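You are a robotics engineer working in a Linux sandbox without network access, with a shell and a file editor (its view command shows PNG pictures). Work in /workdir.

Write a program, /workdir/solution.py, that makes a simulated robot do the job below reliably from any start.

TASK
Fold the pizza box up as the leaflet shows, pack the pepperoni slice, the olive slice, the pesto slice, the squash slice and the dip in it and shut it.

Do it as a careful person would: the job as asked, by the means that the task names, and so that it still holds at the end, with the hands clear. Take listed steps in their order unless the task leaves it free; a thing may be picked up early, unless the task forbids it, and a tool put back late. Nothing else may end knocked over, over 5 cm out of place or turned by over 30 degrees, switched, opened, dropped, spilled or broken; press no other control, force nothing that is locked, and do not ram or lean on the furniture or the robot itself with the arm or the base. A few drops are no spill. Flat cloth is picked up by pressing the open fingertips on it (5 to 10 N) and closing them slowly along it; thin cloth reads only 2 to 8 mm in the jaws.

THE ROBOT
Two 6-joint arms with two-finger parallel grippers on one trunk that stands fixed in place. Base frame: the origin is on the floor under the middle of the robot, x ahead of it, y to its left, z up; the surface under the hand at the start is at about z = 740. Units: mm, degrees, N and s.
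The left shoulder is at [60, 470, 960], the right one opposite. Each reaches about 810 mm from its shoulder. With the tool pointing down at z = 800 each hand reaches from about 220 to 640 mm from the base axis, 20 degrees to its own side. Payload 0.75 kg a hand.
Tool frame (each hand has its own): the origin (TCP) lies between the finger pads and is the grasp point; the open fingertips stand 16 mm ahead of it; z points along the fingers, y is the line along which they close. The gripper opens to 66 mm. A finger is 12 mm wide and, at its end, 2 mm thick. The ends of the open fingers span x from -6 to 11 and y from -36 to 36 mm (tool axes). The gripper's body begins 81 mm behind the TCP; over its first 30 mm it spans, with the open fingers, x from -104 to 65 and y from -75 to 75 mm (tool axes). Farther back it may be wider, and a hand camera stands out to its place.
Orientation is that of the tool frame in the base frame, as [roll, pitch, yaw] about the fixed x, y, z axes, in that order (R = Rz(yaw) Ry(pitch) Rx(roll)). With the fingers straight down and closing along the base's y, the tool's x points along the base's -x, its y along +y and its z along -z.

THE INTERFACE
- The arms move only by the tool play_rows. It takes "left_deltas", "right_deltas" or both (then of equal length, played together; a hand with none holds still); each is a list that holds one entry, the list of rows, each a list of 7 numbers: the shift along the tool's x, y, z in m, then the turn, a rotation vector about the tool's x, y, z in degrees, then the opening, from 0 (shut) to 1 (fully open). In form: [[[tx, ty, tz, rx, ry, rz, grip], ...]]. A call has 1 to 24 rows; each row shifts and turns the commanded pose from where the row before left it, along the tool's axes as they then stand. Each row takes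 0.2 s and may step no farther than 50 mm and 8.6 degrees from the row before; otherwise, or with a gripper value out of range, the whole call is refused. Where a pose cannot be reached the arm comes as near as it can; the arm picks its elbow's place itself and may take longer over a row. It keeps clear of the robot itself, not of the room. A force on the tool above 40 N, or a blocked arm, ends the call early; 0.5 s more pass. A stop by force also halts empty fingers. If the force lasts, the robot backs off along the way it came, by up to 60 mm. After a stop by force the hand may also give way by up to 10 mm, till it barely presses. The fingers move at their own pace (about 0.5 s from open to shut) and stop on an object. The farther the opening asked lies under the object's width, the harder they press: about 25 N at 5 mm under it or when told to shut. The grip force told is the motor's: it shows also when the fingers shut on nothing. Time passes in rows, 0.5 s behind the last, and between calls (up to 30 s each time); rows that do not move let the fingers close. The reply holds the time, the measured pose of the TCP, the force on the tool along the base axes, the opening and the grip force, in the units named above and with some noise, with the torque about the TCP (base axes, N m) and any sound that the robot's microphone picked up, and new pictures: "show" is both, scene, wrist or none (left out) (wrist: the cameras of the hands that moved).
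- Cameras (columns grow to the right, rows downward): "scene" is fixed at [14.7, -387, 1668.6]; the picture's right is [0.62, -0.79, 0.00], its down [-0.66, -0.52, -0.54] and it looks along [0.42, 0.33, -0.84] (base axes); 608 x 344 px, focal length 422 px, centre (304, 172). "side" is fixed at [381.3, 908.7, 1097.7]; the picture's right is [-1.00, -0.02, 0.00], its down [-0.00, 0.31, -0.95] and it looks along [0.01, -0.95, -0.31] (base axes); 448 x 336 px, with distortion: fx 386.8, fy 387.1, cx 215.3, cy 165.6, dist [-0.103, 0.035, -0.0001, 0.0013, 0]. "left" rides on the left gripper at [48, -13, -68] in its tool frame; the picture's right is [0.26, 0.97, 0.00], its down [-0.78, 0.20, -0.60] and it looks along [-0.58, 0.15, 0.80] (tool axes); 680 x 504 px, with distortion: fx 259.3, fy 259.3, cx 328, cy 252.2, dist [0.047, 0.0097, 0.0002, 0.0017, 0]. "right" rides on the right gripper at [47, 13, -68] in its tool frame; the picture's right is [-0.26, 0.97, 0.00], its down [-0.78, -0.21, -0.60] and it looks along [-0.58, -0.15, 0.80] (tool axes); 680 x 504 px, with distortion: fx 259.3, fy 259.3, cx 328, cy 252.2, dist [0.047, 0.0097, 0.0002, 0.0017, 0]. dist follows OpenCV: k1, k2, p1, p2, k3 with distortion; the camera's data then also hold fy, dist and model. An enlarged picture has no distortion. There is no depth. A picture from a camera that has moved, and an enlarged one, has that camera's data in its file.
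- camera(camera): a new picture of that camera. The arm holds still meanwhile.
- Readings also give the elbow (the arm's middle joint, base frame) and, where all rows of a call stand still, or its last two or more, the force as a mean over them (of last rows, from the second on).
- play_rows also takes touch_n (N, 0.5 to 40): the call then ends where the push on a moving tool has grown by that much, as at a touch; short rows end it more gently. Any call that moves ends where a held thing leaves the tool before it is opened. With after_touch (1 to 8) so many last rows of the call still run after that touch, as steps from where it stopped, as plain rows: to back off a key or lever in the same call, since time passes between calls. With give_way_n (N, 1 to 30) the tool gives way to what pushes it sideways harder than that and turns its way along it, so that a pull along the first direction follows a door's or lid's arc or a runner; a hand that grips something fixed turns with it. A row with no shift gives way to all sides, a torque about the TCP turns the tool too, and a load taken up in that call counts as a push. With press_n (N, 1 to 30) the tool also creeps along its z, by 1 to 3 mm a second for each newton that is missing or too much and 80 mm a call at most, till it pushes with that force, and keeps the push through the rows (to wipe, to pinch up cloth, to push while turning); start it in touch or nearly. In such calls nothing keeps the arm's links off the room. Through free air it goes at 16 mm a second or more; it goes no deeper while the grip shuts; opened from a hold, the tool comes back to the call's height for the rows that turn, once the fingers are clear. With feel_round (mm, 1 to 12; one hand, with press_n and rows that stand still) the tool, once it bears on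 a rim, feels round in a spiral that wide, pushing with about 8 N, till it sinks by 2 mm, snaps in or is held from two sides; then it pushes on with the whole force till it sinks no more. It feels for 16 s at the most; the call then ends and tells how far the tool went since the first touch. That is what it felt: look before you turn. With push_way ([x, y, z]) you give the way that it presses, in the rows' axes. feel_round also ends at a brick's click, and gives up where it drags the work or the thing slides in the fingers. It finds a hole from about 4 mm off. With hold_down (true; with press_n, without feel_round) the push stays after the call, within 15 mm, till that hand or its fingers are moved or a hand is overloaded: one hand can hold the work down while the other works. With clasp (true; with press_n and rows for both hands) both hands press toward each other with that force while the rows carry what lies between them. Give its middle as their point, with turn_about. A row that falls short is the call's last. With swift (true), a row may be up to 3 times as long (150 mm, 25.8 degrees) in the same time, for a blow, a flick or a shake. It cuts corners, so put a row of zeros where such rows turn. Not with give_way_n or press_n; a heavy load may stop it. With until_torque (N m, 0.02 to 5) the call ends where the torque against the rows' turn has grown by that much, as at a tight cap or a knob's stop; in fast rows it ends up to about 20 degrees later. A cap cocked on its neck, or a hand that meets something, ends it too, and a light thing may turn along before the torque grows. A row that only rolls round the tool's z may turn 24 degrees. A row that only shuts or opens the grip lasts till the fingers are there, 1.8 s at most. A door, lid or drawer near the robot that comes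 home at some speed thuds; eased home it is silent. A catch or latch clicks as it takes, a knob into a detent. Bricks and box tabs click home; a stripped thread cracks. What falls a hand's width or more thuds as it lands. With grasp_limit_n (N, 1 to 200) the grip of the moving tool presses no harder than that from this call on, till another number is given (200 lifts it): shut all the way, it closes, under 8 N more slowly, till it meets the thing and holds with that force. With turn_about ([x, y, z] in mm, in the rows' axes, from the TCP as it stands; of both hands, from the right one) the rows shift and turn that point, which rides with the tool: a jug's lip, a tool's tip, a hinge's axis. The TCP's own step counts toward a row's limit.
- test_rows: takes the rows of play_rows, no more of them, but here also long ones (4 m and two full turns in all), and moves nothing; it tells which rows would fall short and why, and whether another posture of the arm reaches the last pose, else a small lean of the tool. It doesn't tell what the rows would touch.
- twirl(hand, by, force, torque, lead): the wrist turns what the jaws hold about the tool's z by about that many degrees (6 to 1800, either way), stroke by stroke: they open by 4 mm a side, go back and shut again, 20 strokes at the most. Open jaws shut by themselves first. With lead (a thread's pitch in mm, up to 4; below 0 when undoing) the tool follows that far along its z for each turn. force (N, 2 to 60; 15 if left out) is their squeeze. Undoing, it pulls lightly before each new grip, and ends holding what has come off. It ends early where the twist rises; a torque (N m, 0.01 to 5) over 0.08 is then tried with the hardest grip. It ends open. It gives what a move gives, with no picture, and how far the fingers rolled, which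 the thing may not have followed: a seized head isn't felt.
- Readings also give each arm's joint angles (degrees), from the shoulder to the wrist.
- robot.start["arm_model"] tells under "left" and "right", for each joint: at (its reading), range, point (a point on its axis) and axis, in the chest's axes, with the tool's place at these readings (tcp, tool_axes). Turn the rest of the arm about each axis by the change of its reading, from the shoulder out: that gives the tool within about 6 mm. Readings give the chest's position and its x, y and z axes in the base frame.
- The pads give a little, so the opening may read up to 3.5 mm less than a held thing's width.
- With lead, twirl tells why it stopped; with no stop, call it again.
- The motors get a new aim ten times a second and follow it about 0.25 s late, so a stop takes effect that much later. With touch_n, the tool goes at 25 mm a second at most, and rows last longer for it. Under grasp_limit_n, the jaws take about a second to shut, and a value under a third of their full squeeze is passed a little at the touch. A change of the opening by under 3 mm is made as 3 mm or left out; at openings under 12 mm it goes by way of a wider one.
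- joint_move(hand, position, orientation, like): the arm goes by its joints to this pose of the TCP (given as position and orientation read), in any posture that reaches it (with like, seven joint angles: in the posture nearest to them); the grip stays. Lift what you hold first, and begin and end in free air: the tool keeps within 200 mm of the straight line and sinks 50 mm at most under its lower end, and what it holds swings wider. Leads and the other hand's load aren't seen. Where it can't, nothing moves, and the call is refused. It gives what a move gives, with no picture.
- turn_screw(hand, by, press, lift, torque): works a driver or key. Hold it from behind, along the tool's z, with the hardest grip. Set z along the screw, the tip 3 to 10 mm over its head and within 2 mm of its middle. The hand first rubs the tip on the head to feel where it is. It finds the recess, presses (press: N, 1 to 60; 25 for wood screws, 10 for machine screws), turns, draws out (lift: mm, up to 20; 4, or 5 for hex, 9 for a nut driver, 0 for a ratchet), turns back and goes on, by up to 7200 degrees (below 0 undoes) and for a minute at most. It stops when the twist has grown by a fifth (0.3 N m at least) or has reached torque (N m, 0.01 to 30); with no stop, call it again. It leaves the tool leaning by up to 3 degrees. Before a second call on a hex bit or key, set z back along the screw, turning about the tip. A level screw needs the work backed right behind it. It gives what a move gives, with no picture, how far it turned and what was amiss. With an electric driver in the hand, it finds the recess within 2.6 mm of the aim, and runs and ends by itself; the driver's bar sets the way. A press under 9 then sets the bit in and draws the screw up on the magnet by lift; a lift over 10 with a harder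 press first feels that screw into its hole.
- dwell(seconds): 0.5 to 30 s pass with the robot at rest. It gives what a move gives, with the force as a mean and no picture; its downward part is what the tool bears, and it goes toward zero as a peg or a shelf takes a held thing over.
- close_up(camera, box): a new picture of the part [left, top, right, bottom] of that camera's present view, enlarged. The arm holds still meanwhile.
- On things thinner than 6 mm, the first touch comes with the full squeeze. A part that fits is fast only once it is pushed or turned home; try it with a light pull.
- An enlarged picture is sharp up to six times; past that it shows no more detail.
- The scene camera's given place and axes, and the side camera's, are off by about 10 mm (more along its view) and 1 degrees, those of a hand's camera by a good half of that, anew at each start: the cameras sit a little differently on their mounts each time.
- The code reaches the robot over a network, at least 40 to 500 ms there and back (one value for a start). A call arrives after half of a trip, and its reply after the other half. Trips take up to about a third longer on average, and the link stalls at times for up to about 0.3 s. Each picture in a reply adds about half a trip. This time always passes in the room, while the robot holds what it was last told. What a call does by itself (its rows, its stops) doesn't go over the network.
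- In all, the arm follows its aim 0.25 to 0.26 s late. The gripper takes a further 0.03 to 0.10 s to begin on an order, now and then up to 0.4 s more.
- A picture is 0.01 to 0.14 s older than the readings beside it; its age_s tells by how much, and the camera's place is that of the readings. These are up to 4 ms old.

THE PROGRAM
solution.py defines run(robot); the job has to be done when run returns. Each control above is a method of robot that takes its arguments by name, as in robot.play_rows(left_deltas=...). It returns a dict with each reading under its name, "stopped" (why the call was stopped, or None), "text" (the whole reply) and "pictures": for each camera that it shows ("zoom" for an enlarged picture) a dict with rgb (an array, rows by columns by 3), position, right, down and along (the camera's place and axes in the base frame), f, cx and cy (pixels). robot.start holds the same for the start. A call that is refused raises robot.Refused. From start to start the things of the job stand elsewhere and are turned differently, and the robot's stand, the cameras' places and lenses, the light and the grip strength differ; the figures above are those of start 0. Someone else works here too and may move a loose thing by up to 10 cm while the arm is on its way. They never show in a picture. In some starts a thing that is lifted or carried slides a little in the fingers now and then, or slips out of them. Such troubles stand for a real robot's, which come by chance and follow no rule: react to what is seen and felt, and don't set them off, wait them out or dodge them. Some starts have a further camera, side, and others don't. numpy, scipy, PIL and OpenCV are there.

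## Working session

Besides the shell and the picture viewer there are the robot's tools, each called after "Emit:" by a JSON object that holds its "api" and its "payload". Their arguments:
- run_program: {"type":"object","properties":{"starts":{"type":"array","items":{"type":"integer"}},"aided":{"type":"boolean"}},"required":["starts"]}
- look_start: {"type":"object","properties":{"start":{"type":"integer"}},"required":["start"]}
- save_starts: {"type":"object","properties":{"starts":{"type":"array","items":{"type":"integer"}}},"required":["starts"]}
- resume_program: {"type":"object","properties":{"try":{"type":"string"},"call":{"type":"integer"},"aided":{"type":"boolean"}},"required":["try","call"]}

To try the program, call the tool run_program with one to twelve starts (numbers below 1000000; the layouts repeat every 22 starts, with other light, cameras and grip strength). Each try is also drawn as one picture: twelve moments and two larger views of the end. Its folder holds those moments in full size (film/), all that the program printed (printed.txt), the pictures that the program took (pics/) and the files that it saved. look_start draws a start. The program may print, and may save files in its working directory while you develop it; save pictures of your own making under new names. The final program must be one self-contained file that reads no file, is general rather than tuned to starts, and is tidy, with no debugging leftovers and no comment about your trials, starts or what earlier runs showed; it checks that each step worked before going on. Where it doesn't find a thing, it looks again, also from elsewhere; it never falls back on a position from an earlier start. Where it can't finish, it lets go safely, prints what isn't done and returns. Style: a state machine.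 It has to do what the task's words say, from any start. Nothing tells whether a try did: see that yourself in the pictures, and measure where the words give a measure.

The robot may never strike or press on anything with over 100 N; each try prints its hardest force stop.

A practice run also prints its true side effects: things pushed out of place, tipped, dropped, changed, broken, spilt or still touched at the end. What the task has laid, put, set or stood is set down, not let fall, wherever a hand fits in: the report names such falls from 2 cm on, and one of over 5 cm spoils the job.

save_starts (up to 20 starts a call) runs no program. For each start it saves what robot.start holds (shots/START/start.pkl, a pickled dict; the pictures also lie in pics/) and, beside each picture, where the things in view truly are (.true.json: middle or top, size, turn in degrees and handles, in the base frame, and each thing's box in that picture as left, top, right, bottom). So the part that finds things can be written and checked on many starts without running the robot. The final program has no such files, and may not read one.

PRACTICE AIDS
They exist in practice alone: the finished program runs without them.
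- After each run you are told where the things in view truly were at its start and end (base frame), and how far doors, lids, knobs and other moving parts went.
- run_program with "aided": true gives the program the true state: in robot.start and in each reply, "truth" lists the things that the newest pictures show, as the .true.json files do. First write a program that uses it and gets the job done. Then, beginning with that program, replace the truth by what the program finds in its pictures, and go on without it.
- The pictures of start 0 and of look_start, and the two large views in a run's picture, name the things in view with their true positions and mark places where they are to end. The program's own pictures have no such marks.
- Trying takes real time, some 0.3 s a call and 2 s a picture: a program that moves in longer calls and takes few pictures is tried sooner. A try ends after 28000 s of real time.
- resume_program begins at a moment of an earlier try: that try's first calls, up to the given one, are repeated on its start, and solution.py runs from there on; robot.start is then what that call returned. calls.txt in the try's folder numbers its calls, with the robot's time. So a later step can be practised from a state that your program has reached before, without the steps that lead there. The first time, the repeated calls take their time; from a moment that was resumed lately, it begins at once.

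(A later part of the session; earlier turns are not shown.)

Emit:
{"api": "run_program", "payload": {"starts": [110,111,112,114,117,118,129,124], "aided": true}}

```text
start 110: the program ran to its end; ended at 1162 s after 563 calls; force stops 0; side effects: none; picture: runs/067_start110/film.png
truly, at the start (base frame, mm): pizza box middle [361.0, 43.0, 741.0], turned -17.0 degrees; pepperoni slice middle [360.0, -287.0, 759.0], turned -95.0 degrees; pizza box inside top [362.0, 44.0, 742.0], turned -17.0 degrees; olive slice middle [356.0, -377.0, 759.0], turned -94.0 degrees; pesto slice middle [468.0, -292.0, 759.0], turned -90.0 degrees; squash slice middle [464.0, -382.0, 759.0], turned -94.0 degrees; dip middle [568.0, -341.0, 760.0], turned -93.0 degrees; pizza box front wall middle [325.0, -73.0, 741.0], turned to -0.0 degrees (shut 90.0, open 0.0); pizza box left front ear middle [214.0, -39.0, 741.0], turned to -0.0 degrees (shut 90.0, open 0.0); pizza box wall top middle [317.0, -99.0, 741.0], turned to -0.0 degrees (shut 90.0, open 0.0); pizza box inner wall middle [308.0, -126.0, 741.0], turned to 0.0 degrees (shut 90.0, open 0.0); pizza box left side middle [250.0, 78.0, 741.0], turned to 0.0 degrees (shut 90.0, open 0.0); pizza box right front ear middle [436.0, -108.0, 741.0], turned to -0.0 degrees (shut 90.0, open 0.0); pizza box right side middle [473.0, 8.0, 741.0], turned to 0.0 degrees (shut 90.0, open 0.0); pizza box back wall middle [397.0, 158.0, 741.0], turned to -0.0 degrees (shut 90.0, open 0.0); pizza box left back ear middle [286.0, 192.0, 741.0], turned to 0.0 degrees (shut 90.0, open 0.0)
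truly, at the end (base frame, mm): pizza box middle [404.0, -85.0, 741.0], turned 2.0 degrees; pepperoni slice middle [360.0, -27.0, 751.0], turned -87.0 degrees; pizza box inside top [404.0, -83.0, 742.0], turned 2.0 degrees; olive slice middle [361.0, -138.0, 751.0], turned -86.0 degrees; pesto slice middle [442.0, -23.0, 751.0], turned -90.0 degrees; squash slice middle [443.0, -134.0, 751.0], turned -83.0 degrees; dip middle [403.0, -88.0, 753.0], turned 180.0 degrees; pizza box wall top middle [408.0, -178.0, 792.0], turned to 91.9 degrees (shut 90.0, open 0.0); pizza box left front ear middle [346.0, -180.0, 767.0], turned to 89.6 degrees (shut 90.0, open 0.0); serving board middle [463.0, -336.0, 745.0], turned -93.0 degrees; pizza box front wall middle [408.0, -180.0, 767.0], turned to 89.5 degrees (shut 90.0, open 0.0); pizza box lid flap middle [408.0, -170.0, 772.0], turned to 87.5 degrees (shut 90.0, open 0.0); pizza box inner wall middle [408.0, -174.0, 767.0], turned to 87.3 degrees (shut 90.0, open 0.0); pizza box right front ear middle [470.0, -175.0, 767.0], turned to 89.6 degrees (shut 90.0, open 0.0); pizza box left lid wing middle [316.0, -85.0, 772.0], turned to 87.9 degrees (shut 90.0, open 0.0); pizza box left side middle [313.0, -88.0, 767.0], turned to 89.5 degrees (shut 90.0, open 0.0)
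truly, parts that move: pizza box front wall turns from 90 (shut) to 0 (open) degrees: -0 at the start, -0.1 to 91.3 on the way, 89.5 at the end; pizza box left front ear turns from 90 (shut) to 0 (open) degrees: -0 at the start, -13.7 to 166.6 on the way, 89.6 at the end; pizza box wall top turns from 90 (shut) to 0 (open) degrees: -0 at the start, -0.1 to 91.9 on the way, 91.9 at the end; pizza box inner wall turns from 90 (shut) to 0 (open) degrees: 0 at the start, 0 to 109.2 on the way, 87.3 at the end; pizza box left side turns from 90 (shut) to 0 (open) degrees: 0 at the start, 0 to 142.5 on the way, 89.5 at the end; pizza box right front ear turns from 90 (shut) to 0 (open) degrees: -0 at the start, -3.3 to 165.4 on the way, 89.6 at the end; pizza box right side turns from 90 (shut) to 0 (open) degrees: 0 at the start, 0 to 137.3 on the way, 89.5 at the end; pizza box back wall turns from 90 (shut) to 0 (open) degrees: -0 at the start, -1.1 to 87.5 on the way, 87.5 at the end
pack the squash slice: the squash slice has been moved
calls 563 fw=89.5 nfe=89.6 wt=91.9 iw=87.3 ns=89.5 ffe=89.6 fs=89.5 bw=87.5 nbe=89.5 fbe=89.4 lid=92.2 ng=87.9 fg=90 lf=87.5

start 111: the program ran to its end; ended at 1343 s after 606 calls; force stops 0; side effects: none; picture: runs/067_start111/film.png
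truly, at the start (base frame, mm): pizza box middle [390.0, -12.0, 741.0], turned -21.0 degrees; pepperoni slice middle [282.0, -276.0, 759.0], turned -97.0 degrees; pizza box inside top [390.0, -11.0, 742.0], turned -21.0 degrees; olive slice middle [275.0, -365.0, 759.0], turned -95.0 degrees; pesto slice middle [389.0, -284.0, 759.0], turned -92.0 degrees; squash slice middle [383.0, -374.0, 759.0], turned -96.0 degrees; dip middle [488.0, -337.0, 760.0], turned -94.0 degrees; pizza box left side middle [280.0, 29.0, 741.0], turned to 0.0 degrees (shut 90.0, open 0.0); pizza box left front ear middle [238.0, -85.0, 741.0], turned to -0.0 degrees (shut 90.0, open 0.0); pizza box front wall middle [347.0, -126.0, 741.0], turned to -0.0 degrees (shut 90.0, open 0.0); pizza box wall top middle [337.0, -152.0, 741.0], turned to -0.0 degrees (shut 90.0, open 0.0); pizza box inner wall middle [327.0, -178.0, 741.0], turned to 0.0 degrees (shut 90.0, open 0.0); pizza box left back ear middle [323.0, 141.0, 741.0], turned to 0.0 degrees (shut 90.0, open 0.0); pizza box back wall middle [432.0, 101.0, 741.0], turned to -0.0 degrees (shut 90.0, open 0.0); pizza box right side middle [499.0, -54.0, 741.0], turned to 0.0 degrees (shut 90.0, open 0.0); pizza box right front ear middle [455.0, -168.0, 741.0], turned to -0.0 degrees (shut 90.0, open 0.0)
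truly, at the end (base frame, mm): pizza box middle [398.0, -75.0, 741.0], turned 3.0 degrees; pepperoni slice middle [353.0, -19.0, 751.0], turned -86.0 degrees; pizza box inside top [398.0, -74.0, 742.0], turned 3.0 degrees; olive slice middle [359.0, -131.0, 751.0], turned -86.0 degrees; pesto slice middle [433.0, -16.0, 751.0], turned -91.0 degrees; squash slice middle [443.0, -126.0, 751.0], turned -82.0 degrees; dip middle [397.0, -72.0, 753.0], turned 177.0 degrees; serving board middle [383.0, -328.0, 745.0], turned -94.0 degrees; pizza box wall top middle [403.0, -168.0, 792.0], turned to 91.6 degrees (shut 90.0, open 0.0); pizza box left front ear middle [341.0, -172.0, 767.0], turned to 89.6 degrees (shut 90.0, open 0.0); pizza box front wall middle [403.0, -171.0, 767.0], turned to 89.5 degrees (shut 90.0, open 0.0); pizza box inner wall middle [402.0, -165.0, 767.0], turned to 87.6 degrees (shut 90.0, open 0.0); pizza box lid flap middle [402.0, -161.0, 764.0], turned to 85.9 degrees (shut 90.0, open 0.0); pizza box right front ear middle [465.0, -165.0, 767.0], turned to 89.6 degrees (shut 90.0, open 0.0); pizza box left side middle [306.0, -80.0, 767.0], turned to 89.5 degrees (shut 90.0, open 0.0); pizza box left lid wing middle [310.0, -77.0, 768.0], turned to 89.1 degrees (shut 90.0, open 0.0)
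truly, parts that move: pizza box left side turns from 90 (shut) to 0 (open) degrees: 0 at the start, 0 to 139 on the way, 89.5 at the end; pizza box left front ear turns from 90 (shut) to 0 (open) degrees: -0 at the start, -6.4 to 167.1 on the way, 89.6 at the end; pizza box front wall turns from 90 (shut) to 0 (open) degrees: -0 at the start, -0.1 to 90.9 on the way, 89.5 at the end; pizza box wall top turns from 90 (shut) to 0 (open) degrees: -0 at the start, -0.3 to 92.3 on the way, 91.6 at the end; pizza box inner wall turns from 90 (shut) to 0 (open) degrees: 0 at the start, 0 to 108.7 on the way, 87.6 at the end; pizza box left back ear turns from 90 (shut) to 0 (open) degrees: 0 at the start, -6.4 to 167.3 on the way, 89.9 at the end; pizza box back wall turns from 90 (shut) to 0 (open) degrees: -0 at the start, -1.2 to 88 on the way, 88 at the end; pizza box right side turns from 90 (shut) to 0 (open) degrees: 0 at the start, 0 to 136 on the way, 89.5 at the end
pack the pesto slice: the pesto slice has been moved
calls 606 ns=89.5 nfe=89.6 fw=89.5 wt=91.6 iw=87.6 nbe=89.9 bw=88 fs=89.5 ffe=89.6 ng=89.1 lid=93.9 fbe=88.9 lf=85.9 fg=90.5

start 112: the program ran to its end; ended at 969 s after 442 calls; force stops 0; side effects: pepperoni slice was let fall 3 cm into its place; picture: runs/067_start112/film.png
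truly, at the start (base frame, mm): pizza box middle [412.0, 39.0, 741.0], turned -30.0 degrees; pepperoni slice middle [354.0, -247.0, 759.0], turned -102.0 degrees; pizza box inside top [412.0, 40.0, 742.0], turned -30.0 degrees; olive slice middle [339.0, -336.0, 759.0], turned -101.0 degrees; pesto slice middle [461.0, -265.0, 759.0], turned -97.0 degrees; squash slice middle [446.0, -354.0, 759.0], turned -101.0 degrees; dip middle [554.0, -327.0, 760.0], turned -100.0 degrees; serving board middle [450.0, -309.0, 745.0], turned -100.0 degrees; pizza box left front ear middle [250.0, -10.0, 741.0], turned to -0.0 degrees (shut 90.0, open 0.0); pizza box front wall middle [352.0, -66.0, 741.0], turned to -0.0 degrees (shut 90.0, open 0.0); pizza box wall top middle [338.0, -91.0, 741.0], turned to -0.0 degrees (shut 90.0, open 0.0); pizza box left side middle [310.0, 96.0, 741.0], turned to 0.0 degrees (shut 90.0, open 0.0); pizza box inner wall middle [324.0, -115.0, 741.0], turned to 0.0 degrees (shut 90.0, open 0.0); pizza box right front ear middle [453.0, -125.0, 741.0], turned to -0.0 degrees (shut 90.0, open 0.0); pizza box left back ear middle [370.0, 201.0, 741.0], turned to 0.0 degrees (shut 90.0, open 0.0); pizza box right side middle [513.0, -19.0, 741.0], turned to 0.0 degrees (shut 90.0, open 0.0)
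truly, at the end (base frame, mm): pizza box middle [399.0, -81.0, 742.0], turned 2.0 degrees; pepperoni slice middle [342.0, -191.0, 775.0], turned -133.0 degrees; pizza box inside top [399.0, -80.0, 743.0], turned 2.0 degrees; olive slice middle [339.0, -336.0, 759.0], turned -101.0 degrees; pesto slice middle [461.0, -265.0, 759.0], turned -97.0 degrees; squash slice middle [446.0, -354.0, 759.0], turned -101.0 degrees; dip middle [554.0, -327.0, 760.0], turned -100.0 degrees; pizza box lid flap middle [386.0, 222.0, 863.0], turned to 71.2 degrees (shut 90.0, open 0.0); pizza box left side middle [308.0, -85.0, 767.0], turned to 90.8 degrees (shut 90.0, open 0.0); pizza box left back ear middle [331.0, 9.0, 766.0], turned to 89.5 degrees (shut 90.0, open 0.0); pizza box wall top middle [403.0, -174.0, 792.0], turned to 91.2 degrees (shut 90.0, open 0.0); pizza box left front ear middle [341.0, -176.0, 767.0], turned to 89.6 degrees (shut 90.0, open 0.0); pizza box inner wall middle [402.0, -171.0, 767.0], turned to 87.9 degrees (shut 90.0, open 0.0); pizza box front wall middle [403.0, -177.0, 767.0], turned to 89.5 degrees (shut 90.0, open 0.0); pizza box left lid wing middle [302.0, 133.0, 823.0], turned to 88.6 degrees (shut 90.0, open 0.0); pizza box back wall middle [394.0, 37.0, 753.0], turned to 26.7 degrees (shut 90.0, open 0.0)
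truly, parts that move: pizza box left front ear turns from 90 (shut) to 0 (open) degrees: -0 at the start, -13.9 to 167.1 on the way, 89.6 at the end; pizza box front wall turns from 90 (shut) to 0 (open) degrees: -0 at the start, -0.1 to 90.7 on the way, 89.5 at the end; pizza box wall top turns from 90 (shut) to 0 (open) degrees: -0 at the start, -0.1 to 92.1 on the way, 91.2 at the end; pizza box left side turns from 90 (shut) to 0 (open) degrees: 0 at the start, 0 to 142.6 on the way, 90.8 at the end; pizza box inner wall turns from 90 (shut) to 0 (open) degrees: 0 at the start, 0 to 109.7 on the way, 87.9 at the end; pizza box right front ear turns from 90 (shut) to 0 (open) degrees: -0 at the start, -0.9 to 167.7 on the way, 89.6 at the end; pizza box left back ear turns from 90 (shut) to 0 (open) degrees: 0 at the start, -13.9 to 165.7 on the way, 89.5 at the end; pizza box right side turns from 90 (shut) to 0 (open) degrees: 0 at the start, 0 to 135.9 on the way, 89.4 at the end
pack the pepperoni slice: a move was cut short: stopped in row 10 (right hand): the held thing left the to
pack the pepperoni slice: the pepperoni slice is nowhere to be seen
pack the pepperoni slice: the pepperoni slice is nowhere to be seen
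pack the pepperoni slice: the pepperoni slice is nowhere to be seen
pack the pepperoni slice: the pepperoni slice is nowhere to be seen
FAILED pack the pepperoni slice
calls 442 nfe=89.6 fw=89.5 wt=91.2 ns=90.8 iw=87.9 ffe=89.6 nbe=89.5 fs=89.4 bw=26.7 ng=88.6 lid=-1.1 fbe=89.5 lf=71.2 fg=90.5

start 114: the program ran to its end; ended at 638 s after 279 calls; force stops 1, the hardest at 40 N; side effects: pizza is still touched; picture: runs/067_start114/film.png
truly, at the start (base frame, mm): pizza box middle [380.0, 55.0, 741.0], turned 21.0 degrees; pepperoni slice middle [371.0, -272.0, 759.0], turned -99.0 degrees; pizza box inside top [379.0, 56.0, 742.0], turned 21.0 degrees; olive slice middle [360.0, -362.0, 759.0], turned -98.0 degrees; pesto slice middle [478.0, -286.0, 759.0], turned -94.0 degrees; squash slice middle [467.0, -375.0, 759.0], turned -98.0 degrees; dip middle [574.0, -343.0, 760.0], turned -97.0 degrees; pizza box left side middle [271.0, 14.0, 741.0], turned to 0.0 degrees (shut 90.0, open 0.0); pizza box left front ear middle [314.0, -100.0, 741.0], turned to -0.0 degrees (shut 90.0, open 0.0); pizza box front wall middle [423.0, -59.0, 741.0], turned to -0.0 degrees (shut 90.0, open 0.0); pizza box left back ear middle [229.0, 126.0, 741.0], turned to 0.0 degrees (shut 90.0, open 0.0); pizza box wall top middle [432.0, -85.0, 741.0], turned to -0.0 degrees (shut 90.0, open 0.0); pizza box inner wall middle [442.0, -111.0, 741.0], turned to -0.0 degrees (shut 90.0, open 0.0); pizza box back wall middle [337.0, 168.0, 741.0], turned to -0.0 degrees (shut 90.0, open 0.0); pizza box right side middle [489.0, 96.0, 741.0], turned to 0.0 degrees (shut 90.0, open 0.0); serving board middle [470.0, -330.0, 745.0], turned -97.0 degrees
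truly, at the end (base frame, mm): pizza box middle [389.0, 68.0, 741.0], turned -8.0 degrees; pepperoni slice middle [371.0, -272.0, 759.0], turned -99.0 degrees; pizza box inside top [389.0, 70.0, 742.0], turned -8.0 degrees; olive slice middle [360.0, -362.0, 759.0], turned -98.0 degrees; pesto slice middle [478.0, -286.0, 759.0], turned -94.0 degrees; squash slice middle [467.0, -375.0, 759.0], turned -98.0 degrees; dip middle [574.0, -343.0, 760.0], turned -97.0 degrees; pizza box back wall middle [405.0, 188.0, 741.0], turned to 0.0 degrees (shut 90.0, open 0.0); pizza box right front ear middle [467.0, -65.0, 766.0], turned to 1.1 degrees (shut 90.0, open 0.0); pizza box right back ear middle [470.0, 157.0, 771.0], turned to 77.8 degrees (shut 90.0, open 0.0); pizza box left back ear middle [332.0, 174.0, 771.0], turned to 81.1 degrees (shut 90.0, open 0.0); pizza box right side middle [484.0, 56.0, 766.0], turned to 79.9 degrees (shut 90.0, open 0.0); pizza box left side middle [293.0, 81.0, 766.0], turned to 78.4 degrees (shut 90.0, open 0.0); pizza box front wall middle [373.0, -52.0, 741.0], turned to 0.2 degrees (shut 90.0, open 0.0); pizza box wall top middle [369.0, -80.0, 741.0], turned to -0.0 degrees (shut 90.0, open 0.0); pizza box inner wall middle [365.0, -107.0, 742.0], turned to 0.1 degrees (shut 90.0, open 0.0)
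truly, parts that move: pizza box left side turns from 90 (shut) to 0 (open) degrees: 0 at the start, 0 to 140.4 on the way, 78.4 at the end; pizza box left front ear turns from 90 (shut) to 0 (open) degrees: -0 at the start, -9.3 to -0 on the way, -0.4 at the end; pizza box front wall turns from 90 (shut) to 0 (open) degrees: -0 at the start, -0 to 0.2 on the way, 0.2 at the end; pizza box left back ear turns from 90 (shut) to 0 (open) degrees: 0 at the start, -9.3 to 167.9 on the way, 81.1 at the end; pizza box wall top turns from 90 (shut) to 0 (open) degrees: -0 at the start, -0.2 to -0 on the way, -0 at the end; pizza box inner wall turns from 90 (shut) to 0 (open) degrees: -0 at the start, -0 to 0.2 on the way, 0.1 at the end; pizza box back wall turns from 90 (shut) to 0 (open) degrees: -0 at the start, -0 to 0.1 on the way, 0 at the end; pizza box right side turns from 90 (shut) to 0 (open) degrees: 0 at the start, 0 to 136.1 on the way, 79.9 at the end
fold the near back ear: a move was cut short: stopped in row 7 (right hand): the force on the tool passe
FAILED fold the far front ear
calls 279 ns=78.4 nbe=81.1 fs=79.9 fbe=77.8 ffe=1.1

start 117: the program ran to its end; ended at 1068 s after 526 calls; force stops 0; side effects: none; picture: runs/067_start117/film.png
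truly, at the start (base frame, mm): pizza box middle [400.0, -3.0, 741.0], turned 33.0 degrees; pepperoni slice middle [303.0, -269.0, 759.0], turned -96.0 degrees; pizza box inside top [399.0, -2.0, 742.0], turned 33.0 degrees; olive slice middle [297.0, -359.0, 759.0], turned -95.0 degrees; pesto slice middle [411.0, -276.0, 759.0], turned -91.0 degrees; squash slice middle [404.0, -366.0, 759.0], turned -95.0 degrees; dip middle [509.0, -328.0, 760.0], turned -94.0 degrees; pizza box left side middle [302.0, -66.0, 741.0], turned to 0.0 degrees (shut 90.0, open 0.0); pizza box left back ear middle [237.0, 36.0, 741.0], turned to 0.0 degrees (shut 90.0, open 0.0); serving board middle [404.0, -321.0, 745.0], turned -94.0 degrees; pizza box back wall middle [335.0, 99.0, 741.0], turned to -0.0 degrees (shut 90.0, open 0.0); pizza box left front ear middle [368.0, -168.0, 741.0], turned to -0.0 degrees (shut 90.0, open 0.0); pizza box front wall middle [465.0, -105.0, 741.0], turned to -0.0 degrees (shut 90.0, open 0.0); pizza box left lid wing middle [180.0, 142.0, 741.0], turned to 0.0 degrees (shut 90.0, open 0.0); pizza box wall top middle [480.0, -129.0, 741.0], turned to -0.0 degrees (shut 90.0, open 0.0); pizza box lid middle [272.0, 197.0, 741.0], turned to 0.0 degrees (shut 90.0, open 0.0)
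truly, at the end (base frame, mm): pizza box middle [402.0, -83.0, 741.0], turned 0.0 degrees; pepperoni slice middle [361.0, -23.0, 751.0], turned -90.0 degrees; pizza box inside top [402.0, -81.0, 742.0], turned 0.0 degrees; olive slice middle [363.0, -133.0, 751.0], turned -88.0 degrees; pesto slice middle [445.0, -24.0, 751.0], turned -94.0 degrees; squash slice middle [439.0, -133.0, 751.0], turned -85.0 degrees; dip middle [403.0, -81.0, 753.0], turned 176.0 degrees; serving board middle [404.0, -321.0, 745.0], turned -94.0 degrees; pizza box wall top middle [403.0, -176.0, 792.0], turned to 92.9 degrees (shut 90.0, open 0.0); pizza box left front ear middle [340.0, -176.0, 767.0], turned to 89.6 degrees (shut 90.0, open 0.0); pizza box front wall middle [403.0, -178.0, 767.0], turned to 89.5 degrees (shut 90.0, open 0.0); pizza box inner wall middle [403.0, -172.0, 767.0], turned to 86.3 degrees (shut 90.0, open 0.0); pizza box lid flap middle [403.0, -168.0, 764.0], turned to 85.5 degrees (shut 90.0, open 0.0); pizza box right front ear middle [465.0, -175.0, 767.0], turned to 89.6 degrees (shut 90.0, open 0.0); pizza box left side middle [311.0, -83.0, 767.0], turned to 89.5 degrees (shut 90.0, open 0.0); pizza box lid middle [402.0, -76.0, 789.0], turned to 94.3 degrees (shut 90.0, open 0.0)
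truly, parts that move: pizza box left side turns from 90 (shut) to 0 (open) degrees: 0 at the start, 0 to 141.2 on the way, 89.5 at the end; pizza box left back ear turns from 90 (shut) to 0 (open) degrees: 0 at the start, -10.9 to 168.7 on the way, 89.5 at the end; pizza box back wall turns from 90 (shut) to 0 (open) degrees: -0 at the start, -1 to 27.5 on the way, 27.1 at the end; pizza box left front ear turns from 90 (shut) to 0 (open) degrees: -0 at the start, -10.9 to 166.3 on the way, 89.6 at the end; pizza box front wall turns from 90 (shut) to 0 (open) degrees: -0 at the start, -0.1 to 91.4 on the way, 89.5 at the end; pizza box left lid wing turns from 90 (shut) to 0 (open) degrees: 0 at the start, 0 to 170 on the way, 88 at the end; pizza box wall top turns from 90 (shut) to 0 (open) degrees: -0 at the start, -0.1 to 92.9 on the way, 92.9 at the end; pizza box lid turns from 90 (shut) to 0 (open) degrees: 0 at the start, -4 to 94.4 on the way, 94.3 at the end
calls 526 ns=89.5 nbe=89.5 bw=27.1 nfe=89.6 fw=89.5 ng=88 wt=92.9 lid=94.3 iw=86.3 fbe=89.4 fg=89.9 fs=89.5 lf=85.5 ffe=89.6

start 118: the program ran to its end; ended at 1035 s after 512 calls; force stops 0; side effects: none; picture: runs/067_start118/film.png
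truly, at the start (base frame, mm): pizza box middle [355.0, 49.0, 741.0], turned 3.0 degrees; pepperoni slice middle [327.0, -290.0, 759.0], turned -89.0 degrees; pizza box inside top [355.0, 51.0, 742.0], turned 3.0 degrees; olive slice middle [332.0, -380.0, 759.0], turned -88.0 degrees; pesto slice middle [434.0, -284.0, 759.0], turned -84.0 degrees; squash slice middle [440.0, -374.0, 759.0], turned -88.0 degrees; dip middle [539.0, -322.0, 760.0], turned -87.0 degrees; pizza box left front ear middle [245.0, -78.0, 741.0], turned to -0.0 degrees (shut 90.0, open 0.0); pizza box left side middle [239.0, 44.0, 741.0], turned to 0.0 degrees (shut 90.0, open 0.0); pizza box front wall middle [361.0, -72.0, 741.0], turned to -0.0 degrees (shut 90.0, open 0.0); pizza box wall top middle [362.0, -100.0, 741.0], turned to -0.0 degrees (shut 90.0, open 0.0); pizza box inner wall middle [364.0, -128.0, 741.0], turned to -0.0 degrees (shut 90.0, open 0.0); pizza box right front ear middle [477.0, -67.0, 741.0], turned to -0.0 degrees (shut 90.0, open 0.0); pizza box left back ear middle [234.0, 164.0, 741.0], turned to 0.0 degrees (shut 90.0, open 0.0); pizza box right side middle [472.0, 54.0, 741.0], turned to 0.0 degrees (shut 90.0, open 0.0); pizza box back wall middle [350.0, 170.0, 741.0], turned to -0.0 degrees (shut 90.0, open 0.0)
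truly, at the end (base frame, mm): pizza box middle [406.0, -86.0, 741.0], turned 2.0 degrees; pepperoni slice middle [363.0, -29.0, 751.0], turned -87.0 degrees; pizza box inside top [406.0, -85.0, 742.0], turned 2.0 degrees; olive slice middle [364.0, -139.0, 751.0], turned -86.0 degrees; pesto slice middle [445.0, -28.0, 751.0], turned -92.0 degrees; squash slice middle [448.0, -136.0, 751.0], turned -83.0 degrees; dip middle [407.0, -85.0, 753.0], turned -174.0 degrees; serving board middle [434.0, -329.0, 745.0], turned -87.0 degrees; pizza box wall top middle [409.0, -179.0, 792.0], turned to 91.0 degrees (shut 90.0, open 0.0); pizza box left front ear middle [347.0, -181.0, 767.0], turned to 89.6 degrees (shut 90.0, open 0.0); pizza box front wall middle [409.0, -182.0, 767.0], turned to 89.4 degrees (shut 90.0, open 0.0); pizza box lid flap middle [409.0, -172.0, 773.0], turned to 87.9 degrees (shut 90.0, open 0.0); pizza box inner wall middle [409.0, -176.0, 767.0], turned to 88.1 degrees (shut 90.0, open 0.0); pizza box right front ear middle [471.0, -177.0, 767.0], turned to 89.6 degrees (shut 90.0, open 0.0); pizza box left lid wing middle [318.0, -87.0, 773.0], turned to 88.7 degrees (shut 90.0, open 0.0); pizza box left side middle [315.0, -89.0, 767.0], turned to 89.7 degrees (shut 90.0, open 0.0)
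truly, parts that move: pizza box left front ear turns from 90 (shut) to 0 (open) degrees: -0 at the start, -0.8 to 166.2 on the way, 89.6 at the end; pizza box left side turns from 90 (shut) to 0 (open) degrees: 0 at the start, 0 to 135.8 on the way, 89.7 at the end; pizza box front wall turns from 90 (shut) to 0 (open) degrees: -0 at the start, -0.1 to 90.6 on the way, 89.4 at the end; pizza box wall top turns from 90 (shut) to 0 (open) degrees: -0 at the start, -0.1 to 91.1 on the way, 91 at the end; pizza box inner wall turns from 90 (shut) to 0 (open) degrees: -0 at the start, -0 to 110.6 on the way, 88.1 at the end; pizza box right front ear turns from 90 (shut) to 0 (open) degrees: -0 at the start, -2.9 to 166.7 on the way, 89.6 at the end; pizza box left back ear turns from 90 (shut) to 0 (open) degrees: 0 at the start, -0.7 to 167.9 on the way, 89.5 at the end; pizza box right side turns from 90 (shut) to 0 (open) degrees: 0 at the start, 0 to 137.1 on the way, 89.5 at the end
calls 512 nfe=89.6 ns=89.7 fw=89.4 wt=91 iw=88.1 ffe=89.6 nbe=89.5 fs=89.5 bw=25.7 fbe=89.1 lid=91.8 ng=88.7 fg=89.4 lf=87.9

start 129: the program ran to its end; ended at 1904 s after 806 calls; force stops 0; side effects: none; picture: runs/067_start129/film.png
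truly, at the start (base frame, mm): pizza box middle [358.0, -4.0, 741.0], turned -22.0 degrees; pepperoni slice middle [280.0, -272.0, 759.0], turned -87.0 degrees; pizza box inside top [358.0, -3.0, 743.0], turned -22.0 degrees; olive slice middle [288.0, -362.0, 759.0], turned -86.0 degrees; pesto slice middle [388.0, -263.0, 759.0], turned -82.0 degrees; squash slice middle [395.0, -353.0, 759.0], turned -86.0 degrees; dip middle [493.0, -299.0, 760.0], turned -85.0 degrees; pizza box front wall middle [311.0, -116.0, 741.0], turned to -0.0 degrees (shut 90.0, open 0.0); pizza box left front ear middle [203.0, -72.0, 741.0], turned to -0.0 degrees (shut 90.0, open 0.0); pizza box left side middle [250.0, 41.0, 741.0], turned to 0.0 degrees (shut 90.0, open 0.0); pizza box wall top middle [301.0, -142.0, 741.0], turned to 0.0 degrees (shut 90.0, open 0.0); pizza box inner wall middle [290.0, -167.0, 741.0], turned to 0.0 degrees (shut 90.0, open 0.0); pizza box right front ear middle [419.0, -161.0, 741.0], turned to -0.0 degrees (shut 90.0, open 0.0); pizza box right side middle [465.0, -49.0, 741.0], turned to 0.0 degrees (shut 90.0, open 0.0); pizza box back wall middle [404.0, 108.0, 741.0], turned to 0.0 degrees (shut 90.0, open 0.0); pizza box left back ear middle [296.0, 152.0, 741.0], turned to 0.0 degrees (shut 90.0, open 0.0)
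truly, at the end (base frame, mm): pizza box middle [404.0, -76.0, 741.0], turned 0.0 degrees; pepperoni slice middle [361.0, -15.0, 751.0], turned -89.0 degrees; pizza box inside top [404.0, -74.0, 742.0], turned 0.0 degrees; olive slice middle [360.0, -126.0, 751.0], turned -87.0 degrees; pesto slice middle [443.0, -19.0, 751.0], turned -89.0 degrees; squash slice middle [442.0, -126.0, 751.0], turned -85.0 degrees; dip middle [402.0, -73.0, 753.0], turned -172.0 degrees; serving board middle [389.0, -308.0, 745.0], turned -85.0 degrees; pizza box wall top middle [404.0, -169.0, 792.0], turned to 91.0 degrees (shut 90.0, open 0.0); pizza box left front ear middle [342.0, -169.0, 767.0], turned to 89.6 degrees (shut 90.0, open 0.0); pizza box front wall middle [404.0, -172.0, 767.0], turned to 89.4 degrees (shut 90.0, open 0.0); pizza box inner wall middle [404.0, -166.0, 767.0], turned to 88.1 degrees (shut 90.0, open 0.0); pizza box lid flap middle [404.0, -162.0, 764.0], turned to 85.5 degrees (shut 90.0, open 0.0); pizza box right front ear middle [466.0, -169.0, 767.0], turned to 89.6 degrees (shut 90.0, open 0.0); pizza box left side middle [313.0, -76.0, 767.0], turned to 89.5 degrees (shut 90.0, open 0.0); pizza box lid middle [404.0, -70.0, 789.0], turned to 94.3 degrees (shut 90.0, open 0.0)
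truly, parts that move: pizza box front wall turns from 90 (shut) to 0 (open) degrees: -0 at the start, -0.1 to 91 on the way, 89.4 at the end; pizza box left front ear turns from 90 (shut) to 0 (open) degrees: -0 at the start, -7.9 to 167.6 on the way, 89.6 at the end; pizza box left side turns from 90 (shut) to 0 (open) degrees: 0 at the start, 0 to 139.7 on the way, 89.5 at the end; pizza box wall top turns from 90 (shut) to 0 (open) degrees: 0 at the start, -0.2 to 91.2 on the way, 91 at the end; pizza box inner wall turns from 90 (shut) to 0 (open) degrees: 0 at the start, -0.1 to 109.1 on the way, 88.1 at the end; pizza box right front ear turns from 90 (shut) to 0 (open) degrees: -0 at the start, -1.5 to 166.1 on the way, 89.6 at the end; pizza box right side turns from 90 (shut) to 0 (open) degrees: 0 at the start, 0 to 136.2 on the way, 89.3 at the end; pizza box back wall turns from 90 (shut) to 0 (open) degrees: 0 at the start, -1.2 to 27.6 on the way, 27.2 at the end
pack the dip: the dip has been moved
calls 806 fw=89.4 nfe=89.6 ns=89.5 wt=91 iw=88.1 ffe=89.6 fs=89.3 bw=27.2 nbe=89.5 ng=97.8 lid=94.3 fbe=89.4 fg=91.3 lf=85.5

start 124: the program ran to its end; ended at 1146 s after 562 calls; force stops 0; side effects: none; picture: runs/067_start124/film.png
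truly, at the start (base frame, mm): pizza box middle [472.0, 38.0, 741.0], turned 8.0 degrees; pepperoni slice middle [344.0, -254.0, 759.0], turned -100.0 degrees; pizza box inside top [472.0, 40.0, 742.0], turned 8.0 degrees; olive slice middle [332.0, -343.0, 759.0], turned -99.0 degrees; pesto slice middle [451.0, -268.0, 759.0], turned -95.0 degrees; squash slice middle [439.0, -358.0, 759.0], turned -99.0 degrees; dip middle [546.0, -327.0, 760.0], turned -98.0 degrees; pizza box left side middle [357.0, 23.0, 741.0], turned to 0.0 degrees (shut 90.0, open 0.0); pizza box left front ear middle [373.0, -98.0, 741.0], turned to -0.0 degrees (shut 90.0, open 0.0); pizza box left back ear middle [341.0, 142.0, 741.0], turned to 0.0 degrees (shut 90.0, open 0.0); pizza box front wall middle [488.0, -82.0, 741.0], turned to -0.0 degrees (shut 90.0, open 0.0); pizza box wall top middle [492.0, -110.0, 741.0], turned to -0.0 degrees (shut 90.0, open 0.0); pizza box back wall middle [456.0, 158.0, 741.0], turned to -0.0 degrees (shut 90.0, open 0.0); pizza box inner wall middle [495.0, -137.0, 741.0], turned to 0.0 degrees (shut 90.0, open 0.0); serving board middle [442.0, -313.0, 745.0], turned -98.0 degrees; pizza box left lid wing middle [334.0, 263.0, 741.0], turned to 0.0 degrees (shut 90.0, open 0.0)
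truly, at the end (base frame, mm): pizza box middle [404.0, -87.0, 741.0], turned 2.0 degrees; pepperoni slice middle [361.0, -29.0, 751.0], turned -91.0 degrees; pizza box inside top [404.0, -85.0, 742.0], turned 2.0 degrees; olive slice middle [364.0, -141.0, 751.0], turned -86.0 degrees; pesto slice middle [446.0, -30.0, 751.0], turned -92.0 degrees; squash slice middle [445.0, -139.0, 751.0], turned -84.0 degrees; dip middle [404.0, -83.0, 753.0], turned 173.0 degrees; pizza box wall top middle [407.0, -180.0, 792.0], turned to 92.6 degrees (shut 90.0, open 0.0); serving board middle [442.0, -313.0, 745.0], turned -98.0 degrees; pizza box left front ear middle [345.0, -181.0, 767.0], turned to 89.6 degrees (shut 90.0, open 0.0); pizza box front wall middle [407.0, -182.0, 767.0], turned to 89.5 degrees (shut 90.0, open 0.0); pizza box inner wall middle [407.0, -176.0, 767.0], turned to 86.5 degrees (shut 90.0, open 0.0); pizza box lid flap middle [407.0, -172.0, 764.0], turned to 85.5 degrees (shut 90.0, open 0.0); pizza box right front ear middle [469.0, -178.0, 767.0], turned to 89.6 degrees (shut 90.0, open 0.0); pizza box left side middle [313.0, -89.0, 767.0], turned to 89.5 degrees (shut 90.0, open 0.0); pizza box lid middle [404.0, -80.0, 789.0], turned to 94.3 degrees (shut 90.0, open 0.0)
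truly, parts that move: pizza box left side turns from 90 (shut) to 0 (open) degrees: 0 at the start, 0 to 143.3 on the way, 89.5 at the end; pizza box left front ear turns from 90 (shut) to 0 (open) degrees: -0 at the start, -16.1 to 167.3 on the way, 89.6 at the end; pizza box left back ear turns from 90 (shut) to 0 (open) degrees: 0 at the start, -16.1 to 167.8 on the way, 89.5 at the end; pizza box front wall turns from 90 (shut) to 0 (open) degrees: -0 at the start, -0.1 to 91 on the way, 89.5 at the end; pizza box wall top turns from 90 (shut) to 0 (open) degrees: -0 at the start, -0.1 to 92.6 on the way, 92.6 at the end; pizza box back wall turns from 90 (shut) to 0 (open) degrees: -0 at the start, -1.1 to 87.7 on the way, 87.7 at the end; pizza box inner wall turns from 90 (shut) to 0 (open) degrees: 0 at the start, 0 to 109.5 on the way, 86.5 at the end; pizza box left lid wing turns from 90 (shut) to 0 (open) degrees: 0 at the start, 0 to 172 on the way, 91.9 at the end
calls 562 ns=89.5 nfe=89.6 nbe=89.5 fw=89.5 wt=92.6 bw=87.7 iw=86.5 ng=91.9 lid=94.3 fbe=89.5 fg=89.5 lf=85.5 fs=89.5 ffe=89.6
```

```bash
cd /workdir; python3 dev/sm.py 67; grep -n -A70 "STATE fold the far back ear" runs/067_start114/log.txt | cut -c1-230 | head -90
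```

```text
start110 surv:32 find:3 ns:47o2s2 fs:42o2s1 fbe:15 nbe:22s1 ffe:16 nfe:12 fw:24 iwi:45 nw:36s1 fw:36s1 lf:26 bw:19 find:3 pep:20 oli:21 pes:21 squ!:9 squ:27 make:42r3 dip:18 shut:27
start111 surv:32 find:3 ns:66p2s2 fs:71p3s2 fbe:15 nbe:12 ffe:16 nfe:12 fw:33p2 iwi:45 nw:47p2s1 fw:36s1 lf:26 bw:19 find:3 pep:20 oli:20 pes!:9 pes:28 squ:20 make:28r2 dip:15 shut:30
start112 surv:32 find:3 ns:46o2s2 fs:36s1 fbe:15 nbe:12 ffe:16 nfe:12 fw:21 iwi:45 nw:43p1.5s1 fw:35s1 lf:25 bw:19 find:3 pep!:9 pep!:19 pep!:17 pep!:17 pep!:17
start114 surv:32 find:3 ns:53p2s2 fs:37s1 fbe:15 nbe!:8 nbe:21 ffe!:22 ffe!:27 ffe!:15 ffe!:23s1 ffe!:23s1
start117 surv:32 find:3 ns:46o2s2 fs:36s1 fbe:15 nbe:12 ffe:16 nfe:12 fw:24 iwi:45 nw:34s1 fw:35s1 lf:34s1 bw:19 find:3 pep:17 oli:20 pes:21 squ:21 make:30r2 dip:21 shut:30
start118 surv:32 find:3 ns:36s1 fs:44o2s1 fbe:15 nbe:12 ffe:16 nfe:12 fw:18 iwi:45 nw:34s1 fw:36s1 lf:42p2s1 bw:19 find:3 pep:16 oli:19 pes:20 squ:18 make:27r2 dip:18 shut:27
start124 surv:32 find:3 ns:39o2s1 fs:69p3s2 fbe:15 nbe:12 ffe:16 nfe:12 fw:22 iwi:45 nw:40o2s1 fw:35s1 lf:26 bw:19 find:3 pep:20 oli:17 pes:17 squ:21 make:48r4 dip:21 shut:30
start129 surv!:32 surv!:36 surv:36 find:3 ns:40s2 fs:47p2s1 fbe:15 nbe:22s1 ffe:16 nfe:12 fw:21 iwi:45 nw!:63p1.5o4s1 nw!:41o4 nw!:50o4s1 nw:50o4s1 fw:52p2s2 lf:33s1 bw:19 find:3 pep:20 oli:19 pes:22 squ:18 make:26r2 dip!:8 dip:30 shut:27
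46:[125] STATE fold the far back ear t=280
47-[130]  see l 96 105 [407.6  76.5] 1.8 ns=82 nfe=-0 nbe=1 fs=80 ffe=-1 fbe=-1 | T ([404.0, 71.0], 1.0, 0) ns=81.6 fs=79.6 fbe=-1.3 ffe=-1.3
48-[131]   ear1 o [-39.8 -13.6   9.7] i [-103.9  -13.6   22.9] miss [ 0.8 -0.9  1.4] gap 65.5 0.1 F [-10.   7.   4.] | ns=81.6 fs=79.3 fbe=120.5 ffe=-1.3
49-[134]  see l 101 108 [406.6  77.2] 1.6 ns=82 nfe=-0 nbe=1 fs=79 ffe=-1 fbe=60 | T ([404.0, 71.0], 1.0, 0) ns=81.6 fs=79.2 fbe=59.8 ffe=-1.3
50-[136]   ear2 o [ 13.7 -30.4  24.6] i [-18.  -30.7  24.2] miss [4.8 0.7 2.4] gap 31.7 0.1 F [-13.   7.   3.] | ns=81.6 fs=72.5 fbe=150.6 ffe=-1.3
51-[137]   ear o [  3.9 -36.9  22.9] i [-11.  -37.   22.9] miss [2.8 1.1 0.9] gap 14.9 0.6 F [-7.  4.  4.] | ns=81.6 fs=80.1 fbe=166.4 ffe=-1.3
52-[140]  see l 110 121 [406.6  77.8] 1.7 ns=81 nfe=-0 nbe=1 fs=76 ffe=-1 fbe=95 | T ([404.0, 71.0], 1.0, 0) ns=81.6 fs=76.3 fbe=94.8 ffe=-1.3
53-[140] END fold the far back ear True  ([404.0, 71.0], 1.0, 0)
54-[140] STATE fold the near back ear t=313
55-[142]  see l 107 111 [406.   78.1] 1.6 ns=82 nfe=-0 nbe=1 fs=76 ffe=-1 fbe=94 | T ([404.0, 71.0], 1.0, 0) ns=81.6 fs=76.3 ffe=-1.3
56-[143]   ear1 o [-39.6  15.5   9.2] i [-103.7   15.8   23. ] miss [1.  2.9 1.3] gap 65.5 0.1 F [-6.  6.  4.] | ns=78.5 nbe=138.1 fs=76.3 fbe=94.8 ffe=-1.3
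57-[146]  see l 116 119 [407.2  77.5] 1.8 ns=72 nfe=-0 nbe=68 fs=76 ffe=-1 fbe=94 | T ([404.0, 71.0], 1.0, 0) ns=72.8 nbe=68.9 fs=76.3 ffe=-1.3
58-[148]   TEXT ['stopped in row 7 (right hand): the force on the tool passed its limit at 40 N (the readings are from after the stop); the commanded pose is now the measured one'] [([326.8, 166.9, 773.7], [5.1, -4.5, -5.7], 36.0)
59-[148]   TROUBLE [('fold_ear', 1421), ('wrap_ear', 911), ('move', 596)] Trouble('a move was cut short: stopped in row 7 (right hand): the force on the tool passed its limit at 40 N (
60-[148] END fold the near back ear False  ([406.0, 69.0], 1.0, 0)
61-[148] STATE fold the near back ear t=329
62-[155]  see l 346 396 [412.9  67.6] 2.3 ns=79 nfe=1 nbe=2 fs=75 ffe=-1 fbe=94 | T ([407.0, 62.0], 2.0, 0) nbe=69.4 fbe=94.7
63-[159]  see l 101 109 [413.8  72.8] 2.9 ns=82 nfe=1 nbe=7 fs=75 ffe=-1 fbe=94 | T ([411.0, 66.0], 2.0, 0) ns=81.7 nbe=69.3 fs=76.3 ffe=-1.3
64-[160]   ear1 o [-39.9  13.8   9.4] i [-102.5   13.6   22.8] miss [1.5 1.  1.2] gap 64.1 0.0 F [-7.  8.  4.] | ns=80.1 nbe=136.7 fs=76.3 fbe=94.7 ffe=-1.3
65-[163]  see l 115 118 [414.2  73.1] 2.9 ns=74 nfe=1 nbe=70 fs=75 ffe=-1 fbe=94 | T ([411.0, 66.0], 2.0, 0) ns=74.5 nbe=71.5 fs=76.3 ffe=-1.3
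66-[165]   ear2 o [13.4 32.7 21.3] i [-17.8  33.2  21.2] miss [ 4.8  1.7 -0.7] gap 31.2 0.3 F [-5.  8.  3.] | ns=72.9 nbe=158.1 fs=76.3 ffe=-1.3
67-[166]   ear o [-0.2 38.6 22.7] i [-14.1  38.7  22.7] miss [-0.8  0.7  0.7] gap 13.9 1.0 F [-3.  5.  2.] | ns=81.8 nbe=167.9 fs=76.3 ffe=-1.3
68-[169]  see l 117 121 [414.3  73.3] 3.0 ns=78 nfe=1 nbe=95 fs=75 ffe=-1 fbe=94 | T ([411.0, 66.0], 2.0, 0) ns=78.3 nbe=96.4 fs=76.3 ffe=-1.3
69-[169] END fold the near back ear True  ([411.0, 66.0], 2.0, 0)
70-[169] STATE fold the far front ear t=380
71-[171]  see l 142 144 [412.5  69.4] 2.9 ns=78 nfe=1 nbe=95 fs=77 ffe=-1 fbe=94 | T ([409.0, 63.0], 2.0, 0) ns=78.3 nbe=96.3 fs=76.3 fbe=94.7 ffe=-1.3
72-[175]  see r 92 96 [414.2  60.9] 3.2 ns=77 nfe=1 nbe=95 fs=77 ffe=-1 fbe=94 | T ([409.0, 63.0], 2.0, 0) ns=78.4 nbe=87.8 fs=76.4 fbe=86 ffe=-1.3
73-[176]   ear1 o [ -9.9 -13.4  13.1] i [-74.7  -9.4  25.4] miss [ 30.4 -24.1   4.4] gap 66.0 1.4 F [ -8. -15.   7.] | ns=78.4 nbe=87.8 fs=76.5 fbe=86 ffe=3.8
74-[179]  see r 103 131 [415.8  62.7] -1.8 ns=75 nfe=1 nbe=95 fs=93 ffe=41 fbe=94 | T ([398.0, 61.0], -3.0, 0) ns=78.4 nbe=87.8 fs=78.9 fbe=84 ffe=0.8
75-[181]   ear2 o [15.3 26.7 22.5] i [-14.2  27.1  22.2] miss [ 7.5 -4.4  0.3] gap 29.5 0.1 F [-14. -12.   4.] | ns=78.4 nbe=87.8 fs=77.5 fbe=84 ffe=-1.5
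76-[182]   ear o [ 1.3 36.5 19.9] i [-15.   36.5  19.9] miss [-0.5 -1.5 -2.1] gap 16.3 0.0 F [-15. -12.   4.] | ns=78.4 nbe=87.8 fs=77.5 fbe=84 ffe=-1.5
77-[185]  see r 98 135 [419.7  63.3] -1.7 ns=73 nfe=2 nbe=95 fs=96 ffe=66 fbe=94 | T ([398.0, 62.0], -3.0, 0) ns=78.4 nbe=87.8 fs=77.5 fbe=84 ffe=-1.5
78-[187]   ear2 o [14.3 27.3 22. ] i [-15.   27.8  21.9] miss [ 6.6 -3.7 -0.1] gap 29.3 0.0 F [-17. -12.   4.] | ns=78.4 nbe=87.8 fs=77.5 fbe=83.9 ffe=-1.5
79-[188]   ear o [ 1.  35.9 18.1] i [-13.4  35.9  18.2] miss [ 0.1 -2.1 -3.9] gap 14.4 0.1 F [-11.  -9.   2.] | ns=78.4 nbe=87.8 fs=73.8 fbe=82.9 ffe=-1.5
80-[191]  see r 100 134 [422.   64.6] -1.6 ns=71 nfe=2 nbe=95 fs=94 ffe=51 fbe=94 | T ([398.0, 62.0], -3.0, 0) ns=78.4 nbe=87.8 fs=73.8 fbe=82.9 ffe=-1.5
81-[191] END fold the far front ear False  ([398.0, 62.0], -3.0, 0)
82-[191] STATE fold the far front ear t=429
83-[198]  see l 194 233 [401.   71.4] -2.1 ns=77 nfe=-1 nbe=95 fs=78 ffe=0 fbe=92 | T ([397.0, 62.0], -3.0, 0) nbe=87.8 fbe=82.6
84-[202]  see r 90 94 [402.7  61.7] -1.7 ns=77 nfe=-0 nbe=95 fs=74 ffe=-1 fbe=92 | T ([397.0, 62.0], -3.0, 0) ns=78.4 nbe=81.6 fs=73.9 fbe=80.1 ffe=-1.5
85-[203]   ear1 o [ -7.9 -10.2  13. ] i [-72.6  -6.1  25.4] miss [ 32.5 -20.9   4.4] gap 66.0 1.2 F [ -6. -14.   6.] | ns=78.4 nbe=81.5 fs=75.9 fbe=79.9 ffe=6.1
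86-[206]  see r 87 142 [403.6  59.9] -6.4 ns=77 nfe=-0 nbe=95 fs=92 ffe=42 fbe=92 | T ([387.0, 60.0], -8.0, 0) ns=78.4 nbe=81.5 fs=79.9 fbe=78.9 ffe=1
87-[208]   ear2 o [16.7 28.2 22.7] i [-13.3  28.7  22.6] miss [ 8.7 -2.8  0.6] gap 30.0 0.2 F [-12. -10.   3.] | ns=78.4 nbe=81.5 fs=79.9 fbe=78.7 ffe=1
88-[209]   ear o [ 2.6 37.2 20.2] i [-12.3  37.2  20.3] miss [ 1.5 -0.8 -1.7] gap 14.9 0.0 F [-9. -8.  4.] | ns=78.4 nbe=81.5 fs=79.9 fbe=78.7 ffe=1
89-[212]  see r 79 133 [406.1  60.7] -6.7 ns=77 nfe=-0 nbe=95 fs=94 ffe=77 fbe=92 | T ([387.0, 60.0], -8.0, 0) ns=78.4 nbe=81.5 fs=79.9 fbe=78.6 ffe=1
90-[214]   ear2 o [16.2 28.6 23.6] i [-15.   28.9  23.3] miss [ 7.5 -2.5  1.4] gap 31.2 0.1 F [-13. -11.   4.] | ns=78.4 nbe=81.5 fs=79.9 fbe=78.6 ffe=1
91-[215]   ear o [ 2.7 38.4 20.8] i [-13.6  38.4  20.8] miss [ 0.9  0.4 -1.2] gap 16.3 0.0 F [-11.  -9.   4.] | ns=78.4 nbe=81.5 fs=79.9 fbe=78.5 ffe=1
92-[218]  see r 88 141 [405.5  58.4] -6.5 ns=77 nfe=-0 nbe=95 fs=94 ffe=56 fbe=92 | T ([387.0, 60.0], -8.0, 0) ns=78.4 nbe=81.5 fs=79.9 fbe=78.5 ffe=1
93-[218] END fold the far front ear False  ([387.0, 60.0], -8.0, 0)
94-[218] STATE fold the far front ear t=492
95-[225]  see l 213 235 [389.6  69.9] -7.0 ns=78 nfe=-0 nbe=95 fs=81 ffe=4 fbe=91 | T ([386.0, 61.0], -8.0, 0) nbe=81.1 fbe=77.8
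96-[229]  see r 81 93 [392.1  61.5] -6.4 ns=78 nfe=-0 nbe=95 fs=80 ffe=1 fbe=91 | T ([386.0, 61.0], -8.0, 0) ns=78.4 nbe=81.1 fs=79.8 fbe=77.8 ffe=1
97-[230]   ear1 o [-9.  -5.2 12.7] i [-73.6  -1.   25.5] miss [ 31.3 -15.8   4.2] gap 66.0 0.5 F [ -6. -14.   7.] | ns=78.4 nbe=81.1 fs=79.8 fbe=77.8 ffe=4.8
98-[233]  see r 111 157 [391.9  61.2] -11.6 ns=78 nfe=-0 nbe=95 fs=92 ffe=2 fbe=91 | T ([375.0, 61.0], -13.0, 0) ns=78.4 nbe=81.1 fs=79.9 fbe=77.8 ffe=1.1
99-[233] END fold the far front ear False  ([375.0, 61.0], -13.0, 0)
100-[233] STATE fold the far front ear t=529
101-[240]  see l 227 236 [378.6  68.9] -12.1 ns=78 nfe=-0 nbe=95 fs=80 ffe=3 fbe=89 | T ([374.0, 62.0], -13.0, 0) nbe=81.1 fbe=77.8
102-[242]  see l 142 144 [377.3  68.1] -11.8 ns=78 nfe=-0 nbe=95 fs=81 ffe=3 fbe=89 | T ([374.0, 62.0], -13.0, 0) ns=78.4 nbe=81.1 fs=79.8 fbe=77.8 ffe=1.1
103-[245]   slid [400.  328.8 744.7] miss [-0.   3.8  0.3] gap 1.9 0.1 F [10.  2.  5.] | ffe=1.1
104-[245]   slid [403.6 -94.4 754. ] miss [3.6 5.6 9.6] gap 4.6 3.4 F [-18.  -9.  26.] | ffe=1.1
105-[248]  see l 136 139 [400.1  79.1] -2.3 ns=78 nfe=-0 nbe=95 fs=81 ffe=3 fbe=89 | T ([396.0, 73.0], -3.0, 0) ns=78.4 nbe=81.1 fs=79.7 fbe=77.8 ffe=1.1
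106-[252]  see r 90 92 [402.2  71.3] -2.1 ns=77 nfe=-0 nbe=95 fs=80 ffe=1 fbe=89 | T ([397.0, 72.0], -3.0, 0) ns=78.4 nbe=81.1 fs=79.7 fbe=77.8 ffe=1.1
107-[253]   ear1 o [ -6.9 -10.1  13.2] i [-71.6  -5.7  25.7] miss [ 33.4 -20.7   4.6] gap 66.0 0.0 F [ -5. -13.   7.] | ns=78.4 nbe=81.1 fs=79.7 fbe=77.8 ffe=3.1
108-[256]  see r 111 155 [402.2  70.2] -7.2 ns=77 nfe=-0 nbe=95 fs=92 ffe=2 fbe=89 | T ([387.0, 71.0], -8.0, 0) ns=78.4 nbe=81.1 fs=79.9 fbe=77.8 ffe=1.2
109-[256] END fold the far front ear False  ([387.0, 71.0], -8.0, 0)
110-[256] STATE fold the far front ear t=584
111-[263]  see l 211 228 [390.   78.8] -7.8 ns=78 nfe=-0 nbe=95 fs=81 ffe=3 fbe=87 | T ([386.0, 71.0], -8.0, 0) nbe=81.1 fbe=77.8
112-[265]  see l 143 144 [389.   77.6] -7.5 ns=78 nfe=-0 nbe=95 fs=81 ffe=3 fbe=87 | T ([386.0, 71.0], -8.0, 0) ns=78.4 nbe=81.1 fs=79.9 fbe=77.8 ffe=1.2
113-[268]   slid [400.9 329.2 744.6] miss [0.9 4.2 0.2] gap 2.9 0.0 F [12.  4.  5.] | ffe=1.2
114-[268]   slid [402.  -93.7 754.1] miss [2.  6.3 9.7] gap 4.8 3.7 F [-18.  -8.  28.] | ffe=1.2
115-[271]  see l 135 139 [402.5  76.9] -1.6 ns=78 nfe=-0 nbe=95 fs=81 ffe=3 fbe=87 | T ([399.0, 71.0], -3.0, 0) ns=78.4 nbe=81.1 fs=79.7 fbe=77.8 ffe=1.2
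116-[275]  see r 91 93 [404.5  70. ] -1.3 ns=78 nfe=0 nbe=95 fs=80 ffe=1 fbe=87 | T ([399.0, 71.0], -3.0, 0) ns=78.4 nbe=81.1 fs=79.7 fbe=77.8 ffe=1.2
```

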